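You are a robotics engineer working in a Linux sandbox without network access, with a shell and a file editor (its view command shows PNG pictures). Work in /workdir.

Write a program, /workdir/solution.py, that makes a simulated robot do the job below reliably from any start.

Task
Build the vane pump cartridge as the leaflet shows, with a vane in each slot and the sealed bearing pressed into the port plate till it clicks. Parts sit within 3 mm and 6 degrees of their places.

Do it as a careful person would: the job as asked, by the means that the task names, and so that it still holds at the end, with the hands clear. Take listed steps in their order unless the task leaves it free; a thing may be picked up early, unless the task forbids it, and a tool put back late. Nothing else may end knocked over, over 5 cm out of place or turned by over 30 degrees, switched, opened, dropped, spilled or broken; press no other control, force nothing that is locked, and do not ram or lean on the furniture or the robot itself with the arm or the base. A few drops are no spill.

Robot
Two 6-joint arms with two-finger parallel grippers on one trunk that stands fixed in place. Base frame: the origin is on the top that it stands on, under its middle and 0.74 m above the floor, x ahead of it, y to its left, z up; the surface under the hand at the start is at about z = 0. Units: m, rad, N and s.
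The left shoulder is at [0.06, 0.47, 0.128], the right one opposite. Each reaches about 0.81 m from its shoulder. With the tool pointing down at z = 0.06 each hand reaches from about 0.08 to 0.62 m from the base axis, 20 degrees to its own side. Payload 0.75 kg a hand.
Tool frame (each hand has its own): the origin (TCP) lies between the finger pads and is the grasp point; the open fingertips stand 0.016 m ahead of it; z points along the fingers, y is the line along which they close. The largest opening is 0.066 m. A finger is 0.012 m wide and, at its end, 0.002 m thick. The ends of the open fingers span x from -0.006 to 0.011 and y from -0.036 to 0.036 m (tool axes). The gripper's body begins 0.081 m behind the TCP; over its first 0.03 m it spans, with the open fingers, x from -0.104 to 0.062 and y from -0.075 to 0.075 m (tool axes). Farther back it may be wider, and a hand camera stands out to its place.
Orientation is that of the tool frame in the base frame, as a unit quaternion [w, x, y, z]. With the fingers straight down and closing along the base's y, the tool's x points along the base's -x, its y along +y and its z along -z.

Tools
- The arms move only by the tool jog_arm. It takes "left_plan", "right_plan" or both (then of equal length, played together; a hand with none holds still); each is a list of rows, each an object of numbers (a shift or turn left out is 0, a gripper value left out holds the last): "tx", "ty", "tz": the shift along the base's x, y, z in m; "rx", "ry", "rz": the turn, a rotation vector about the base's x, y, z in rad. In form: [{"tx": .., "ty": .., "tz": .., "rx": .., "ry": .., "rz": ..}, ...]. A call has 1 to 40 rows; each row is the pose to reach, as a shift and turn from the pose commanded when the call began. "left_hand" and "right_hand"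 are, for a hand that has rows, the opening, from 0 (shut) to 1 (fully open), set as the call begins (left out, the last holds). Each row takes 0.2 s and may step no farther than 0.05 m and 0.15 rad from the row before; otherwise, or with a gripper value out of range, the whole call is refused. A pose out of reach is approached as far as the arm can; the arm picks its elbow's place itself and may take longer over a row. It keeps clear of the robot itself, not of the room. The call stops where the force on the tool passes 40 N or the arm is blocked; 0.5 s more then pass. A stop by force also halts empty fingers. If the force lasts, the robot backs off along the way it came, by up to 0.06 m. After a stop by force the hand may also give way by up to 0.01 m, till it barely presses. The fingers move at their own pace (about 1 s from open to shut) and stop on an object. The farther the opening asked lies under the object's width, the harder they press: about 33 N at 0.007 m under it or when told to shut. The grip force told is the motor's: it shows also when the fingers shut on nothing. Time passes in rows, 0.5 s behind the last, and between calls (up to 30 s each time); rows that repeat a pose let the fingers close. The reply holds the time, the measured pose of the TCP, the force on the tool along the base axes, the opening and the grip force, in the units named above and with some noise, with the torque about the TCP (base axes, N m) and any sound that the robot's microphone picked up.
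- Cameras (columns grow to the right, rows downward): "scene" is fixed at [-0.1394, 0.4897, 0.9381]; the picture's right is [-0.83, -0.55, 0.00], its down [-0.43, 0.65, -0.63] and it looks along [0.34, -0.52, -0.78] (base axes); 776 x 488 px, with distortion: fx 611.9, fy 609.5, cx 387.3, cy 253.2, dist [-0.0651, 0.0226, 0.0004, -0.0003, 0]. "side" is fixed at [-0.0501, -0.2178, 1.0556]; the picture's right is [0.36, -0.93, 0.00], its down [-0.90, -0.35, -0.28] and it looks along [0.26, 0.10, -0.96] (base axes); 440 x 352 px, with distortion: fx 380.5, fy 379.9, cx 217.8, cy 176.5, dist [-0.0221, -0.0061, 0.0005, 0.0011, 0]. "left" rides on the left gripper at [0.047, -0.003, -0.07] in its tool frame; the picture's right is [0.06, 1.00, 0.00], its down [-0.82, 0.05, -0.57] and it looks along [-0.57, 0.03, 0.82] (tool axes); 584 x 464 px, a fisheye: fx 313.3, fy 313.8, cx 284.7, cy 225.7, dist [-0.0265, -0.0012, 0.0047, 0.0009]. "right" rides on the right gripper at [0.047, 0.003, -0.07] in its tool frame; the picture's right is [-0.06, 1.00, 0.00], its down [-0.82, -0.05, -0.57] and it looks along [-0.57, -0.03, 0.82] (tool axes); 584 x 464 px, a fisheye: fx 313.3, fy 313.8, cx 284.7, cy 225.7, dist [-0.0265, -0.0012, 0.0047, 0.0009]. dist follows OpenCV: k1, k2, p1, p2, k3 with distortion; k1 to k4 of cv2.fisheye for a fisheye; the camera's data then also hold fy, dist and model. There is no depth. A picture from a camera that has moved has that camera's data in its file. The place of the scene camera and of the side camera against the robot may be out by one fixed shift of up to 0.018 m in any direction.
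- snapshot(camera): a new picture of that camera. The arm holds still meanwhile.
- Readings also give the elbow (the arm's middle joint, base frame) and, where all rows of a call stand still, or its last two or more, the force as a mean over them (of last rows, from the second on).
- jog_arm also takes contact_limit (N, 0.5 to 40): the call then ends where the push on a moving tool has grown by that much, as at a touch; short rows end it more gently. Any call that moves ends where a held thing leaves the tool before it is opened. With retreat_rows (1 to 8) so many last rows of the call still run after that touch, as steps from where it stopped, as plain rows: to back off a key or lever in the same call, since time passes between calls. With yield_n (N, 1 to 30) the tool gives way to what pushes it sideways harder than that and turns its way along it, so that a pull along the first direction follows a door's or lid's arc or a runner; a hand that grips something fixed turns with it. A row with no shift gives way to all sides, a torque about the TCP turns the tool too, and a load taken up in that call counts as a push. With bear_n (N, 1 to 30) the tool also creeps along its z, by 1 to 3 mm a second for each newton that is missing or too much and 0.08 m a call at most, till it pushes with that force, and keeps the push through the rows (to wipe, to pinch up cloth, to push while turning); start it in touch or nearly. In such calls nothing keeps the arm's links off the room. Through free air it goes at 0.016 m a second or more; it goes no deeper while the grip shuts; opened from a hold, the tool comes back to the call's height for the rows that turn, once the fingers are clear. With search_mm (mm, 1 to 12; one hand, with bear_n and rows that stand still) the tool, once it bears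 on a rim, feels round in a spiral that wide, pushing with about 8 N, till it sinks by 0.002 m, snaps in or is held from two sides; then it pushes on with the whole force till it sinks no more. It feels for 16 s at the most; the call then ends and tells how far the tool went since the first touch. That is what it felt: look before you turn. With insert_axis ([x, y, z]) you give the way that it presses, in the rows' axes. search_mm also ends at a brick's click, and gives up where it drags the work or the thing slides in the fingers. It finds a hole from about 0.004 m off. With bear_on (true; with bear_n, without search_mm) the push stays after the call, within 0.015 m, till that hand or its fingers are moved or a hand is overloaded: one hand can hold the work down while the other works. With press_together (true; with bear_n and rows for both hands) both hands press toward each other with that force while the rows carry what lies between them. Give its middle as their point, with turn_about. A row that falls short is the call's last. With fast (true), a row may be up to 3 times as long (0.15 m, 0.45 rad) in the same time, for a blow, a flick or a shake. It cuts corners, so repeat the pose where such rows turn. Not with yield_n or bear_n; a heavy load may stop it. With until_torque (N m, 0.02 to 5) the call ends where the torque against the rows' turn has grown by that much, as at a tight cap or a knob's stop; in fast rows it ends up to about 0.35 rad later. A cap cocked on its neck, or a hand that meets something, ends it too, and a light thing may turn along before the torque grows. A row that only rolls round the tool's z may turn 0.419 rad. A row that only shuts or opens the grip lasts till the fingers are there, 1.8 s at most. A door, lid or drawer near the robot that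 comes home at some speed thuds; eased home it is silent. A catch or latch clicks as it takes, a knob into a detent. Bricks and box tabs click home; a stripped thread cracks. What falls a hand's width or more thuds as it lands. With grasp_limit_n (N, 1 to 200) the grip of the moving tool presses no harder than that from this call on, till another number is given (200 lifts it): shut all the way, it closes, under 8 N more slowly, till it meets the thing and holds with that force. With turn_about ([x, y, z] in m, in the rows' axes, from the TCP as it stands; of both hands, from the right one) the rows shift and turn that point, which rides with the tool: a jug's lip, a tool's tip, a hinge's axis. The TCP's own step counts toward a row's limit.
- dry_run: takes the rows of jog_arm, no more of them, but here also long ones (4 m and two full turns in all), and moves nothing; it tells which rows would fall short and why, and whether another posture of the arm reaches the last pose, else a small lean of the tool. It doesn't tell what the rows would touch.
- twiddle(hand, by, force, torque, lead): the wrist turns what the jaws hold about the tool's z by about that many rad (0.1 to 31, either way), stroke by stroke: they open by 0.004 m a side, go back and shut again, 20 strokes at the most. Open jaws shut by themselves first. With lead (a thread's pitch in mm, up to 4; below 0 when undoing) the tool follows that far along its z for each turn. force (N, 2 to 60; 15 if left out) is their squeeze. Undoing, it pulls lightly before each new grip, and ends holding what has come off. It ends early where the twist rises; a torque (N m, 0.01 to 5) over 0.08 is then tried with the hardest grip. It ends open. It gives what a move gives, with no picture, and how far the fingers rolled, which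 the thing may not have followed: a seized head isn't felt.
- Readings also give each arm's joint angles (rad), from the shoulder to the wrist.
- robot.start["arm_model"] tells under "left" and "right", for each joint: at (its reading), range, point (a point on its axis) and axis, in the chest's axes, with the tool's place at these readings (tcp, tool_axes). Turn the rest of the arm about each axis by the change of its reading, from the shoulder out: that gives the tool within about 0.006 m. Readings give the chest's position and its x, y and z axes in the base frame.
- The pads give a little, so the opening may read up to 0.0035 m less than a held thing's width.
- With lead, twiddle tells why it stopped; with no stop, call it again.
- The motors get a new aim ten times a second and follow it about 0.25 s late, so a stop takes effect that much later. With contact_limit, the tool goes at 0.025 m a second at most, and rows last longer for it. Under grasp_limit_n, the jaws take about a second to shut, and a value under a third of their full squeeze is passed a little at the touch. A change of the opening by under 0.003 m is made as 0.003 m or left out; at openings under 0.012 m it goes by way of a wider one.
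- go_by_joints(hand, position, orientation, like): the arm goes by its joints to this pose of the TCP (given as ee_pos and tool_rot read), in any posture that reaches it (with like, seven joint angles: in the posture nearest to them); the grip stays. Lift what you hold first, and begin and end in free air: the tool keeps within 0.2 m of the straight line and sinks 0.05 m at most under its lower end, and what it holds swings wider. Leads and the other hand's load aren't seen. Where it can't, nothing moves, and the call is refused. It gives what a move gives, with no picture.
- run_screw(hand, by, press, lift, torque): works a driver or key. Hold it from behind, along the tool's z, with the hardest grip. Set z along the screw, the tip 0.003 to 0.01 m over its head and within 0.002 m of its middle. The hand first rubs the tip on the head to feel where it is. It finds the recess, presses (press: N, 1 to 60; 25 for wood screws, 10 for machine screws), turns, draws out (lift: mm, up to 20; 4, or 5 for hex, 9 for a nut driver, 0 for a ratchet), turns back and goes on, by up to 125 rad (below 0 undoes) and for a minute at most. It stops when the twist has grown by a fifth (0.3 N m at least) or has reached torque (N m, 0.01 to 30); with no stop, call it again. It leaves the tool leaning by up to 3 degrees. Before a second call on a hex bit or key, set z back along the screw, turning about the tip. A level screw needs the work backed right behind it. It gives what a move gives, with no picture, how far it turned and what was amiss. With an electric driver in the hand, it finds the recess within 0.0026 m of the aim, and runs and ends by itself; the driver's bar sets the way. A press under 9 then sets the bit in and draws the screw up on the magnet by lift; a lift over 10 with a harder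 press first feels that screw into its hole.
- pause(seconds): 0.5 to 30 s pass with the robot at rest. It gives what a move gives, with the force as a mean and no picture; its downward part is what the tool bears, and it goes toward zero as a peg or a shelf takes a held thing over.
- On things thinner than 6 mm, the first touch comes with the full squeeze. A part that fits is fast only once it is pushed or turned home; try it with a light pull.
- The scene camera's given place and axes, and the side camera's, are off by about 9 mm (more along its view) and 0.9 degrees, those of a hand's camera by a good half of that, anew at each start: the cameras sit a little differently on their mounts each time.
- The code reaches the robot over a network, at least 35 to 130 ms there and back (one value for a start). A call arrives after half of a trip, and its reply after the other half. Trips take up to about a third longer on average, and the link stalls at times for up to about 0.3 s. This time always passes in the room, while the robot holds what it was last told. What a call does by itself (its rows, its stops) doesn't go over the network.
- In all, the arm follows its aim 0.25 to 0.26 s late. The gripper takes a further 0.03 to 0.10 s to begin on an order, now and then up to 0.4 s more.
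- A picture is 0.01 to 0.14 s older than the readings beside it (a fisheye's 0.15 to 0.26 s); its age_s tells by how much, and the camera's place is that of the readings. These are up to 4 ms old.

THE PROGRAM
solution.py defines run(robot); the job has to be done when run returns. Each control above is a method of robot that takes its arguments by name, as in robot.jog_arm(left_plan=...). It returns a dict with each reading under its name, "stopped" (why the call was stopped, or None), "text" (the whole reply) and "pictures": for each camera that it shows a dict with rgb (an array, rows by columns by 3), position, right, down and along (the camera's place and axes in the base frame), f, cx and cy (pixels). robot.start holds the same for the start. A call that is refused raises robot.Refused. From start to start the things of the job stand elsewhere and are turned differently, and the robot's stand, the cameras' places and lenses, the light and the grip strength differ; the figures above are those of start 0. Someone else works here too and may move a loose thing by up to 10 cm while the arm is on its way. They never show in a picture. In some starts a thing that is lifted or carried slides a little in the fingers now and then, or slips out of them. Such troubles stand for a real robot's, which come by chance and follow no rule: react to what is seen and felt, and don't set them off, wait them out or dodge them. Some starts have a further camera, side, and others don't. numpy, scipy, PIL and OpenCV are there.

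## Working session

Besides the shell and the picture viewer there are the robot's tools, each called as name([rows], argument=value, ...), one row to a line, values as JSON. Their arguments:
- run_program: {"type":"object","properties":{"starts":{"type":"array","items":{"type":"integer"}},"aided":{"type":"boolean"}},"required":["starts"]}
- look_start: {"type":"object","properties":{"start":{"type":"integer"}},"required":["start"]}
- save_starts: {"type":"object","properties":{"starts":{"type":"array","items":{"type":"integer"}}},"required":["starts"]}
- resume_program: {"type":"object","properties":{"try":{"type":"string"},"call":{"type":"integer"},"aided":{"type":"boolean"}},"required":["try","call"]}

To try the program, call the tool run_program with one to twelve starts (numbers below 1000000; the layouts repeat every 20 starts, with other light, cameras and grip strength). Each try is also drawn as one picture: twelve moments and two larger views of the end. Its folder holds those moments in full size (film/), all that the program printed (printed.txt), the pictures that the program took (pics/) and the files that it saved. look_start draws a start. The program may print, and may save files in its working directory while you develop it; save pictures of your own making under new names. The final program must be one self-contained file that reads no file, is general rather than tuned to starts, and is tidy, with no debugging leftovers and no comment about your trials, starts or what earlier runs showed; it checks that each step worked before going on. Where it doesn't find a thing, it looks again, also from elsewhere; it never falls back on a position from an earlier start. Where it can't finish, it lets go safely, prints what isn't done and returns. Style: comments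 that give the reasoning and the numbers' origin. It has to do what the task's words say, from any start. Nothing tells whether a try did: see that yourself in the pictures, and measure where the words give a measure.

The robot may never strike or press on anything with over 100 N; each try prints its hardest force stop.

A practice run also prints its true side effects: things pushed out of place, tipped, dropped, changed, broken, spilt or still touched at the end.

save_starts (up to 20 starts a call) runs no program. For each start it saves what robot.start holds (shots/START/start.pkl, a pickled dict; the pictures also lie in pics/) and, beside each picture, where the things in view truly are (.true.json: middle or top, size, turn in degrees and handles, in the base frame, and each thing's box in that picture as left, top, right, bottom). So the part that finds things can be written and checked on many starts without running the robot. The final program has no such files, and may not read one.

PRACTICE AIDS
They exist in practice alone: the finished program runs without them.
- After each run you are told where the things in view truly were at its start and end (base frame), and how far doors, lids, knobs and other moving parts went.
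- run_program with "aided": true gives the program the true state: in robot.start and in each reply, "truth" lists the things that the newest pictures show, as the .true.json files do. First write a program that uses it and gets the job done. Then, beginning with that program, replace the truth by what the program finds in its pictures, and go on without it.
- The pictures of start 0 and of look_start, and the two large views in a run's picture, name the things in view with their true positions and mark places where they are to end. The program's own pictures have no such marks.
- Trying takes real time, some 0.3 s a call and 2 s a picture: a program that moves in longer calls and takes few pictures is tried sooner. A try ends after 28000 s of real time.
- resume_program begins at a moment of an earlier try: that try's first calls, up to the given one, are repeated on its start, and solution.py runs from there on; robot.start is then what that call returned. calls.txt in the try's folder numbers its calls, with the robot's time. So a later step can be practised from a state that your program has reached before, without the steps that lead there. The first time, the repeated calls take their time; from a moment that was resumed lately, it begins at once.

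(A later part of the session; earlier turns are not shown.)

run_program(starts=[21,22,23,24,26,27,29,31])

```text
start 21: the program ran to its end; ended at 219 s after 88 calls; force stops 0; side effects: none; picture: runs/019_start21/film.png
truly, at the start (base frame, m): cam ring middle [0.343, 0.204, 0.012], turned -156.0 degrees; slotted rotor middle [0.184, 0.051, 0.036], turned -18.0 degrees; carbon vane middle [0.271, -0.125, 0.016], turned -11.0 degrees; carbon vane middle [0.265, -0.156, 0.016], turned -11.0 degrees; carbon vane middle [0.259, -0.188, 0.016], turned -11.0 degrees; carbon vane middle [0.252, -0.219, 0.016], turned -11.0 degrees; carbon vane middle [0.246, -0.25, 0.016], turned -11.0 degrees; carbon vane middle [0.239, -0.282, 0.016], turned -11.0 degrees; port plate middle [0.376, -0.09, 0.01], turned 80.0 degrees; sealed bearing middle [0.424, -0.331, 0.005], turned 16.0 degrees; vane rack middle [0.255, -0.203, 0.006], turned -101.0 degrees; leaflet middle [0.627, 0.144, 0.133], turned -88.0 degrees; rotor block middle [0.32, 0.335, 0.008], turned -90.0 degrees
truly, at the end (base frame, m): cam ring middle [0.285, 0.05, 0.058], turned -90.0 degrees; slotted rotor middle [0.116, 0.081, 0.033], turned -15.0 degrees; carbon vane middle [0.271, -0.125, 0.016], turned -11.0 degrees; carbon vane middle [0.265, -0.156, 0.016], turned -11.0 degrees; carbon vane middle [0.259, -0.188, 0.016], turned -11.0 degrees; carbon vane middle [0.252, -0.219, 0.016], turned -11.0 degrees; carbon vane middle [0.246, -0.25, 0.016], turned -11.0 degrees; carbon vane middle [0.239, -0.282, 0.016], turned -11.0 degrees; port plate middle [0.376, -0.09, 0.01], turned 80.0 degrees; sealed bearing middle [0.424, -0.331, 0.005], turned 16.0 degrees;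 vane rack middle [0.255, -0.203, 0.006], turned -101.0 degrees; rotor block middle [0.32, 0.335, 0.008], turned -90.0 degrees
SETBACK the rotor is not where it was

start 22: the program ran to its end; ended at 819 s after 385 calls; force stops 0; side effects: none; picture: runs/019_start22/film.png
truly, at the start (base frame, m): cam ring middle [0.446, 0.18, 0.012], turned 104.0 degrees; slotted rotor middle [0.348, 0.325, 0.033], turned 54.0 degrees; carbon vane middle [0.242, -0.094, 0.016], turned 8.0 degrees; carbon vane middle [0.246, -0.126, 0.016], turned 8.0 degrees; carbon vane middle [0.25, -0.158, 0.016], turned 8.0 degrees; carbon vane middle [0.255, -0.189, 0.016], turned 8.0 degrees; carbon vane middle [0.259, -0.221, 0.016], turned 8.0 degrees; carbon vane middle [0.263, -0.253, 0.016], turned 8.0 degrees; port plate middle [0.262, 0.212, 0.01], turned 97.0 degrees; sealed bearing middle [0.141, 0.066, 0.005], turned -15.0 degrees; vane rack middle [0.253, -0.173, 0.006], turned -82.0 degrees; rotor block middle [0.271, 0.324, 0.008], turned -93.0 degrees; leaflet middle [0.627, 0.139, 0.133], turned -92.0 degrees
truly, at the end (base frame, m): cam ring middle [0.285, 0.05, 0.058], turned 90.0 degrees; slotted rotor middle [0.285, 0.05, 0.068], turned 30.0 degrees; carbon vane middle [0.302, 0.06, 0.058], turned -150.0 degrees; carbon vane middle [0.268, 0.06, 0.058], turned -31.0 degrees; carbon vane middle [0.302, 0.04, 0.058], turned 150.0 degrees; carbon vane middle [0.266, 0.04, 0.058], turned 29.0 degrees; carbon vane middle [0.285, 0.07, 0.058], turned -90.0 degrees; carbon vane middle [0.285, 0.03, 0.058], turned -90.0 degrees; port plate middle [0.319, 0.169, 0.01], turned 98.0 degrees; sealed bearing middle [0.141, 0.066, 0.005],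 turned -15.0 degrees; rotor block middle [0.271, 0.324, 0.008], turned -93.0 degrees; leaflet middle [0.627, 0.139, 0.133], turned -92.0 degrees; vane rack middle [0.25, -0.177, 0.006], turned -82.0 degrees
SETBACK the port plate is not where it was

start 23: the program ran to its end; ended at 777 s after 362 calls; force stops 0; side effects: none; picture: runs/019_start23/film.png
truly, at the start (base frame, m): cam ring middle [0.381, 0.166, 0.012], turned 141.0 degrees; slotted rotor middle [0.091, 0.033, 0.036], turned -7.0 degrees; carbon vane middle [0.195, -0.137, 0.016], turned 24.0 degrees; carbon vane middle [0.208, -0.167, 0.016], turned 24.0 degrees; carbon vane middle [0.221, -0.196, 0.016], turned 24.0 degrees; carbon vane middle [0.234, -0.225, 0.016], turned 24.0 degrees; carbon vane middle [0.247, -0.254, 0.016], turned 24.0 degrees; carbon vane middle [0.26, -0.284, 0.016], turned 24.0 degrees; port plate middle [0.399, -0.033, 0.01], turned -155.0 degrees; sealed bearing middle [0.107, -0.203, 0.005], turned 42.0 degrees; vane rack middle [0.227, -0.211, 0.006], turned -66.0 degrees; leaflet middle [0.587, 0.106, 0.133], turned -92.0 degrees; rotor block middle [0.27, 0.285, 0.008], turned -90.0 degrees
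truly, at the end (base frame, m): cam ring middle [0.235, 0.0, 0.058], turned 90.0 degrees; slotted rotor middle [0.235, 0.0, 0.068], turned 152.0 degrees; carbon vane middle [0.234, 0.024, 0.058], turned -87.0 degrees; carbon vane middle [0.252, 0.011, 0.058], turned -148.0 degrees; carbon vane middle [0.216, 0.01, 0.058], turned -28.0 degrees; carbon vane middle [0.253, -0.009, 0.058], turned -28.0 degrees; carbon vane middle [0.217, -0.011, 0.058], turned 32.0 degrees; carbon vane middle [0.236, -0.021, 0.058], turned -88.0 degrees; port plate middle [0.235, 0.0, 0.08], turned 90.0 degrees; sealed bearing middle [0.235, 0.0, 0.09], turned 42.0 degrees; rotor block middle [0.27, 0.285, 0.008], turned -90.0 degrees; vane rack middle [0.224, -0.213, 0.006], turned -67.0 degrees

start 24: the program ran to its end; ended at 211 s after 89 calls; force stops 0; side effects: none; picture: runs/019_start24/film.png
truly, at the start (base frame, m): cam ring middle [0.4, 0.196, 0.012], turned -69.0 degrees; slotted rotor middle [0.176, 0.246, 0.036], turned 110.0 degrees; carbon vane middle [0.297, -0.124, 0.016], turned -12.0 degrees; carbon vane middle [0.29, -0.155, 0.016], turned -12.0 degrees; carbon vane middle [0.283, -0.187, 0.016], turned -12.0 degrees; carbon vane middle [0.276, -0.218, 0.016], turned -12.0 degrees; carbon vane middle [0.27, -0.249, 0.016], turned -12.0 degrees; carbon vane middle [0.263, -0.281, 0.016], turned -12.0 degrees; port plate middle [0.396, -0.104, 0.01], turned 53.0 degrees; sealed bearing middle [0.398, 0.054, 0.005], turned 66.0 degrees; vane rack middle [0.28, -0.202, 0.006], turned -102.0 degrees; leaflet middle [0.589, -0.055, 0.133], turned -89.0 degrees; rotor block middle [0.32, 0.335, 0.008], turned -90.0 degrees
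truly, at the end (base frame, m): cam ring middle [0.285, 0.05, 0.058], turned 90.0 degrees; slotted rotor middle [0.152, 0.258, 0.033], turned 101.0 degrees; carbon vane middle [0.297, -0.124, 0.016], turned -12.0 degrees; carbon vane middle [0.29, -0.155, 0.016], turned -12.0 degrees; carbon vane middle [0.283, -0.187, 0.016], turned -12.0 degrees; carbon vane middle [0.276, -0.218, 0.016], turned -12.0 degrees; carbon vane middle [0.27, -0.249, 0.016], turned -12.0 degrees; carbon vane middle [0.263, -0.281, 0.016], turned -12.0 degrees; port plate middle [0.396, -0.104, 0.01], turned 53.0 degrees; sealed bearing middle [0.398, 0.054, 0.005], turned 66.0 degrees; rotor block middle [0.32, 0.335, 0.008], turned -90.0 degrees; vane rack middle [0.28, -0.202, 0.006], turned -102.0 degrees
SETBACK stopped in row 6 (left hand): the held thing left the tool; the commanded pose is now the measured one

start 26: the program ran to its end; ended at 208 s after 88 calls; force stops 0; side effects: none; picture: runs/019_start26/film.png
truly, at the start (base frame, m): cam ring middle [0.158, 0.119, 0.012], turned -27.0 degrees; slotted rotor middle [0.397, 0.204, 0.036], turned 27.0 degrees; carbon vane middle [0.167, -0.051, 0.016], turned -13.0 degrees; carbon vane middle [0.16, -0.082, 0.016], turned -13.0 degrees; carbon vane middle [0.153, -0.113, 0.016], turned -13.0 degrees; carbon vane middle [0.145, -0.144, 0.016], turned -13.0 degrees; carbon vane middle [0.138, -0.176, 0.016], turned -13.0 degrees; carbon vane middle [0.13, -0.207, 0.016], turned -13.0 degrees; port plate middle [0.376, -0.136, 0.01], turned -17.0 degrees; sealed bearing middle [0.416, 0.06, 0.005], turned -137.0 degrees; vane rack middle [0.149, -0.129, 0.006], turned -103.0 degrees; leaflet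 middle [0.605, 0.182, 0.133], turned -75.0 degrees; rotor block middle [0.32, 0.335, 0.008], turned -90.0 degrees
truly, at the end (base frame, m): cam ring middle [0.285, 0.05, 0.058], turned -90.0 degrees; slotted rotor middle [0.397, 0.204, 0.036], turned 27.0 degrees; carbon vane middle [0.167, -0.051, 0.016], turned -13.0 degrees; carbon vane middle [0.16, -0.082, 0.016], turned -13.0 degrees; carbon vane middle [0.153, -0.113, 0.016], turned -13.0 degrees; carbon vane middle [0.145, -0.144, 0.016], turned -13.0 degrees; carbon vane middle [0.138, -0.176, 0.016], turned -13.0 degrees; carbon vane middle [0.13, -0.207, 0.016], turned -13.0 degrees; port plate middle [0.376, -0.136, 0.01], turned -17.0 degrees; sealed bearing middle [0.416, 0.06, 0.005], turned -137.0 degrees; leaflet middle [0.605, 0.182, 0.133], turned -75.0 degrees; rotor block middle [0.32, 0.335, 0.008], turned -90.0 degrees
SETBACK the rotor is not where it was

start 27: the program crashed; ended at 500 s after 229 calls; force stops 0; side effects: none; picture: runs/019_start27/film.png
truly, at the start (base frame, m): cam ring middle [0.19, 0.19, 0.012], turned 144.0 degrees; slotted rotor middle [0.444, 0.127, 0.036], turned 44.0 degrees; carbon vane middle [0.151, -0.04, 0.016], turned -22.0 degrees; carbon vane middle [0.139, -0.07, 0.016], turned -22.0 degrees; carbon vane middle [0.127, -0.1, 0.016], turned -22.0 degrees; carbon vane middle [0.115, -0.129, 0.016], turned -22.0 degrees; carbon vane middle [0.103, -0.159, 0.016], turned -22.0 degrees; carbon vane middle [0.091, -0.189, 0.016], turned -22.0 degrees; port plate middle [0.418, -0.086, 0.01], turned -44.0 degrees; sealed bearing middle [0.529, -0.16, 0.005], turned -42.0 degrees; leaflet middle [0.61, 0.117, 0.133],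 turned -90.0 degrees; vane rack middle [0.121, -0.115, 0.006], turned -112.0 degrees; rotor block middle [0.32, 0.335, 0.008], turned -90.0 degrees
truly, at the end (base frame, m): cam ring middle [0.285, 0.05, 0.058], turned -90.0 degrees; slotted rotor middle [0.285, 0.05, 0.068], turned -150.0 degrees; carbon vane middle [0.151, -0.039, 0.016], turned -22.0 degrees; carbon vane middle [0.303, 0.039, 0.058], turned 150.0 degrees; carbon vane middle [0.304, 0.061, 0.058], turned -150.0 degrees; carbon vane middle [0.285, 0.028, 0.058], turned 91.0 degrees; port plate middle [0.418, -0.086, 0.01], turned -44.0 degrees; sealed bearing middle [0.529, -0.16, 0.005], turned -42.0 degrees; vane rack middle [0.121, -0.113, 0.006], turned -112.0 degrees; leaflet middle [0.61, 0.117, 0.133], turned -90.0 degrees; rotor block middle [0.32, 0.335, 0.008], turned -90.0 degrees
Traceback (most recent call last):
  File "solution.py", line 1528, in run
    _run(_REC)
    ~~~~^^^^^^
  File "solution.py", line 1474, in run
    job.build()
    ~~~~~~~~~^^
  File "solution.py", line 1465, in build
    self.fit_part(self.loose(model)[0])
    ~~~~~~~~~~~~~^^^^^^^^^^^^^^^^^^^^^^
  File "solution.py", line 1554, in outer
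    _save(self); return inner(self, *a, **k)
                        ~~~~~^^^^^^^^^^^^^^^
  File "solution.py", line 1456, in fit_part
    log('=== relay', thing.name, way.arm.side, way.end[:2, 3])
                                 ^^^^^^^
AttributeError: 'NoneType' object has no attribute 'arm'

start 29: the program ran to its end; ended at 769 s after 357 calls; force stops 0; side effects: none; picture: runs/019_start29/film.png
truly, at the start (base frame, m): cam ring middle [0.438, 0.168, 0.012], turned -129.0 degrees; slotted rotor middle [0.427, 0.381, 0.036], turned -8.0 degrees; carbon vane middle [0.28, 0.007, 0.016], turned -13.0 degrees; carbon vane middle [0.273, -0.024, 0.016], turned -13.0 degrees; carbon vane middle [0.265, -0.055, 0.016], turned -13.0 degrees; carbon vane middle [0.258, -0.087, 0.016], turned -13.0 degrees; carbon vane middle [0.251, -0.118, 0.016], turned -13.0 degrees; carbon vane middle [0.243, -0.149, 0.016], turned -13.0 degrees; port plate middle [0.425, -0.172, 0.01], turned 7.0 degrees; sealed bearing middle [0.408, 0.027, 0.005], turned -112.0 degrees; vane rack middle [0.262, -0.071, 0.006], turned -103.0 degrees; leaflet middle [0.671, 0.196, 0.133], turned -86.0 degrees; rotor block middle [0.32, 0.435, 0.008], turned -90.0 degrees
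truly, at the end (base frame, m): cam ring middle [0.285, 0.15, 0.058], turned 90.0 degrees; slotted rotor middle [0.285, 0.15, 0.068], turned 29.0 degrees; port plate middle [0.285, 0.15, 0.08], turned -90.0 degrees; sealed bearing middle [0.285, 0.15, 0.09], turned -124.0 degrees; rotor block middle [0.32, 0.435, 0.008], turned -90.0 degrees

start 31: the program ran to its end; ended at 658 s after 316 calls; force stops 0; side effects: none; picture: runs/019_start31/film.png
truly, at the start (base frame, m): cam ring middle [0.383, 0.094, 0.012], turned 26.0 degrees; slotted rotor middle [0.375, -0.072, 0.036], turned -102.0 degrees; carbon vane middle [0.175, -0.094, 0.016], turned 25.0 degrees; carbon vane middle [0.189, -0.123, 0.016], turned 25.0 degrees; carbon vane middle [0.202, -0.152, 0.016], turned 25.0 degrees; carbon vane middle [0.215, -0.182, 0.016], turned 25.0 degrees; carbon vane middle [0.229, -0.211, 0.016], turned 25.0 degrees; carbon vane middle [0.242, -0.24, 0.016], turned 25.0 degrees; port plate middle [0.056, -0.132, 0.01], turned -171.0 degrees; sealed bearing middle [0.312, -0.234, 0.005], turned 68.0 degrees; vane rack middle [0.209, -0.167, 0.006], turned -65.0 degrees; rotor block middle [0.32, 0.235, 0.008], turned -90.0 degrees
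truly, at the end (base frame, m): cam ring middle [0.285, -0.05, 0.058], turned 90.0 degrees; slotted rotor middle [0.285, -0.05, 0.068], turned 87.0 degrees; carbon vane middle [0.301, -0.061, 0.058], turned -33.0 degrees; carbon vane middle [0.284, -0.072, 0.058], turned -93.0 degrees; port plate middle [0.285, -0.05, 0.08], turned 90.0 degrees; sealed bearing middle [0.346, -0.174, 0.005], turned 70.0 degrees; vane rack middle [0.208, -0.169, 0.006], turned -65.0 degrees; rotor block middle [0.32, 0.235, 0.008], turned -90.0 degrees; leaflet middle [0.595, 0.001, 0.133], turned -78.0 degrees
SETBACK the bearing is not where it was
```

```bash
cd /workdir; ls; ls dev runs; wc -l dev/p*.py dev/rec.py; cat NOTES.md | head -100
```

```text
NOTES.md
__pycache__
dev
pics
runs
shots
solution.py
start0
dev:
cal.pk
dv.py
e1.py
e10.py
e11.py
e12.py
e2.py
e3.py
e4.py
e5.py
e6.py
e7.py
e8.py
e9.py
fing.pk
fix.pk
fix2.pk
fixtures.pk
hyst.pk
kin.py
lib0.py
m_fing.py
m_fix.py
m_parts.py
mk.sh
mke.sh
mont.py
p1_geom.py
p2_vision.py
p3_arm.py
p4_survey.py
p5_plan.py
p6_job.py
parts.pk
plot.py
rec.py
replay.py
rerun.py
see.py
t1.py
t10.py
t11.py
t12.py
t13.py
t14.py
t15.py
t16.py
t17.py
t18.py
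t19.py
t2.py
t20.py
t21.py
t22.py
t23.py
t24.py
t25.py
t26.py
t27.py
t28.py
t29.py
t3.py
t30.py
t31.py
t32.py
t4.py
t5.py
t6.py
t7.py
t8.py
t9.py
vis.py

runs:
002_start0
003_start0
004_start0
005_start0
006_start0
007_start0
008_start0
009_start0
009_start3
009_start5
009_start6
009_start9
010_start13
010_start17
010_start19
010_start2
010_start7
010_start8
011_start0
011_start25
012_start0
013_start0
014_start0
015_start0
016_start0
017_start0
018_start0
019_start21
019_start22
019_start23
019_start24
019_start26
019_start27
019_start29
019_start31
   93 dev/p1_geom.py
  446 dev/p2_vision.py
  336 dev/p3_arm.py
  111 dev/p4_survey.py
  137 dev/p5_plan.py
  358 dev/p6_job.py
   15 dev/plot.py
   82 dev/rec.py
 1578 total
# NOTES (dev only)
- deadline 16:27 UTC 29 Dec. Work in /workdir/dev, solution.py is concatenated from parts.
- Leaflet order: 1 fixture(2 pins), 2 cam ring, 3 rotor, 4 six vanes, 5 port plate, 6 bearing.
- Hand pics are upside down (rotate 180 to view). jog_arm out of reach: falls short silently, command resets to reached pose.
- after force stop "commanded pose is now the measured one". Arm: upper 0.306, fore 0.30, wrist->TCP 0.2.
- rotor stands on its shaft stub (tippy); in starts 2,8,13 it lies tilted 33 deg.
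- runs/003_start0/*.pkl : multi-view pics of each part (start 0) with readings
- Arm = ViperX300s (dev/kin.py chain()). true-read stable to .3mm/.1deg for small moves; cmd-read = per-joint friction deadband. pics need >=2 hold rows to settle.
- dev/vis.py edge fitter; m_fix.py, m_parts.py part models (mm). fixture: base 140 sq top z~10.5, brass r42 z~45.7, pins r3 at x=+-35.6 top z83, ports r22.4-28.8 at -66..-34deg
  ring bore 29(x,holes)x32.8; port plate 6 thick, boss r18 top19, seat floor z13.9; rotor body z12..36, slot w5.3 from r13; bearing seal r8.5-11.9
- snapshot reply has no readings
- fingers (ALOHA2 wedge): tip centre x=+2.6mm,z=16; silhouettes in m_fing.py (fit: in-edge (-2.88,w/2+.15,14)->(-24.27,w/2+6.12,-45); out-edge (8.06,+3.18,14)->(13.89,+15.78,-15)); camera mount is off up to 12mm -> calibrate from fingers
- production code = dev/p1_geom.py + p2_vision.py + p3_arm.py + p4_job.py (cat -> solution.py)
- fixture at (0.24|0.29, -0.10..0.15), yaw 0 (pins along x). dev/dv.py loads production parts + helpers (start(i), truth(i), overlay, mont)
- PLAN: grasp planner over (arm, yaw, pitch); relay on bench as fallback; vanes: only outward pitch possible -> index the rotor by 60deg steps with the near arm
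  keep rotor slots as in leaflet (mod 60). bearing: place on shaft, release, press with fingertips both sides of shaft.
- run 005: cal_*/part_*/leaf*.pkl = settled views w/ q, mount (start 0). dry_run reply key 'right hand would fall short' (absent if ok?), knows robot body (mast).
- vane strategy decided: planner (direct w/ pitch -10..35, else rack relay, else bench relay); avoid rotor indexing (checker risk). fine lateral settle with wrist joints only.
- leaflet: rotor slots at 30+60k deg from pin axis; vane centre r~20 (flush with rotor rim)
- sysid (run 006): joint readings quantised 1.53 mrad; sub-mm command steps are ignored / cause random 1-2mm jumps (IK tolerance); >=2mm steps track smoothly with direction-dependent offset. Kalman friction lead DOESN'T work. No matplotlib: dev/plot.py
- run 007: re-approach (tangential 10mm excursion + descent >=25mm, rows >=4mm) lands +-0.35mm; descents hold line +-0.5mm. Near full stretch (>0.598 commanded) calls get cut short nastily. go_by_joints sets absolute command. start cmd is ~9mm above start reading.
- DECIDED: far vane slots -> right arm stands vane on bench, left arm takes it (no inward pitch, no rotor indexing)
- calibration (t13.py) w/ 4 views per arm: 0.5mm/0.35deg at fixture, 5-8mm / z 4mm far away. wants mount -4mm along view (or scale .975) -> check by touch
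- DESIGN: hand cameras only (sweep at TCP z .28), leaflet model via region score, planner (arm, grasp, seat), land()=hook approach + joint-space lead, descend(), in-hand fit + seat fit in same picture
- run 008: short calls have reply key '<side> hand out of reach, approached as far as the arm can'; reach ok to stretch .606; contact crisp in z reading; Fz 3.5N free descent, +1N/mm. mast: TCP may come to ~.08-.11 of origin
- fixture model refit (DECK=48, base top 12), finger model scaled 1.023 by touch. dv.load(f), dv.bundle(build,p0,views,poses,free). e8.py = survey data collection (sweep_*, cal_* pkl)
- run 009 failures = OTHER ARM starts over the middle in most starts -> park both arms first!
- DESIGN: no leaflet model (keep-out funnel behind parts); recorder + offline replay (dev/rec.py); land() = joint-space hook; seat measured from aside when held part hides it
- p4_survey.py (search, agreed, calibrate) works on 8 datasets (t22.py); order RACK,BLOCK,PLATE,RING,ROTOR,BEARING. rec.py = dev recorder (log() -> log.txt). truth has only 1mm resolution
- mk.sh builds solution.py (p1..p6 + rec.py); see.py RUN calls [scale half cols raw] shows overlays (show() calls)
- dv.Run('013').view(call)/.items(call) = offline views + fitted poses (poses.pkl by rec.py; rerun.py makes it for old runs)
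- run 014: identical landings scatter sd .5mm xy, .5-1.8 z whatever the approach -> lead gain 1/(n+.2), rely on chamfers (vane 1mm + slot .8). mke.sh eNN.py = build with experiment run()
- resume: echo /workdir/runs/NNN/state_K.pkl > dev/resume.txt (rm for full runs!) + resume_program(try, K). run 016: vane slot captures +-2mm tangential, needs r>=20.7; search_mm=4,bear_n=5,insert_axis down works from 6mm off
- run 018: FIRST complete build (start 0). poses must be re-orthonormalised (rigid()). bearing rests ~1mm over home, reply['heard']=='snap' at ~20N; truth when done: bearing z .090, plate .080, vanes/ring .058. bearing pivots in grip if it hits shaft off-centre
```

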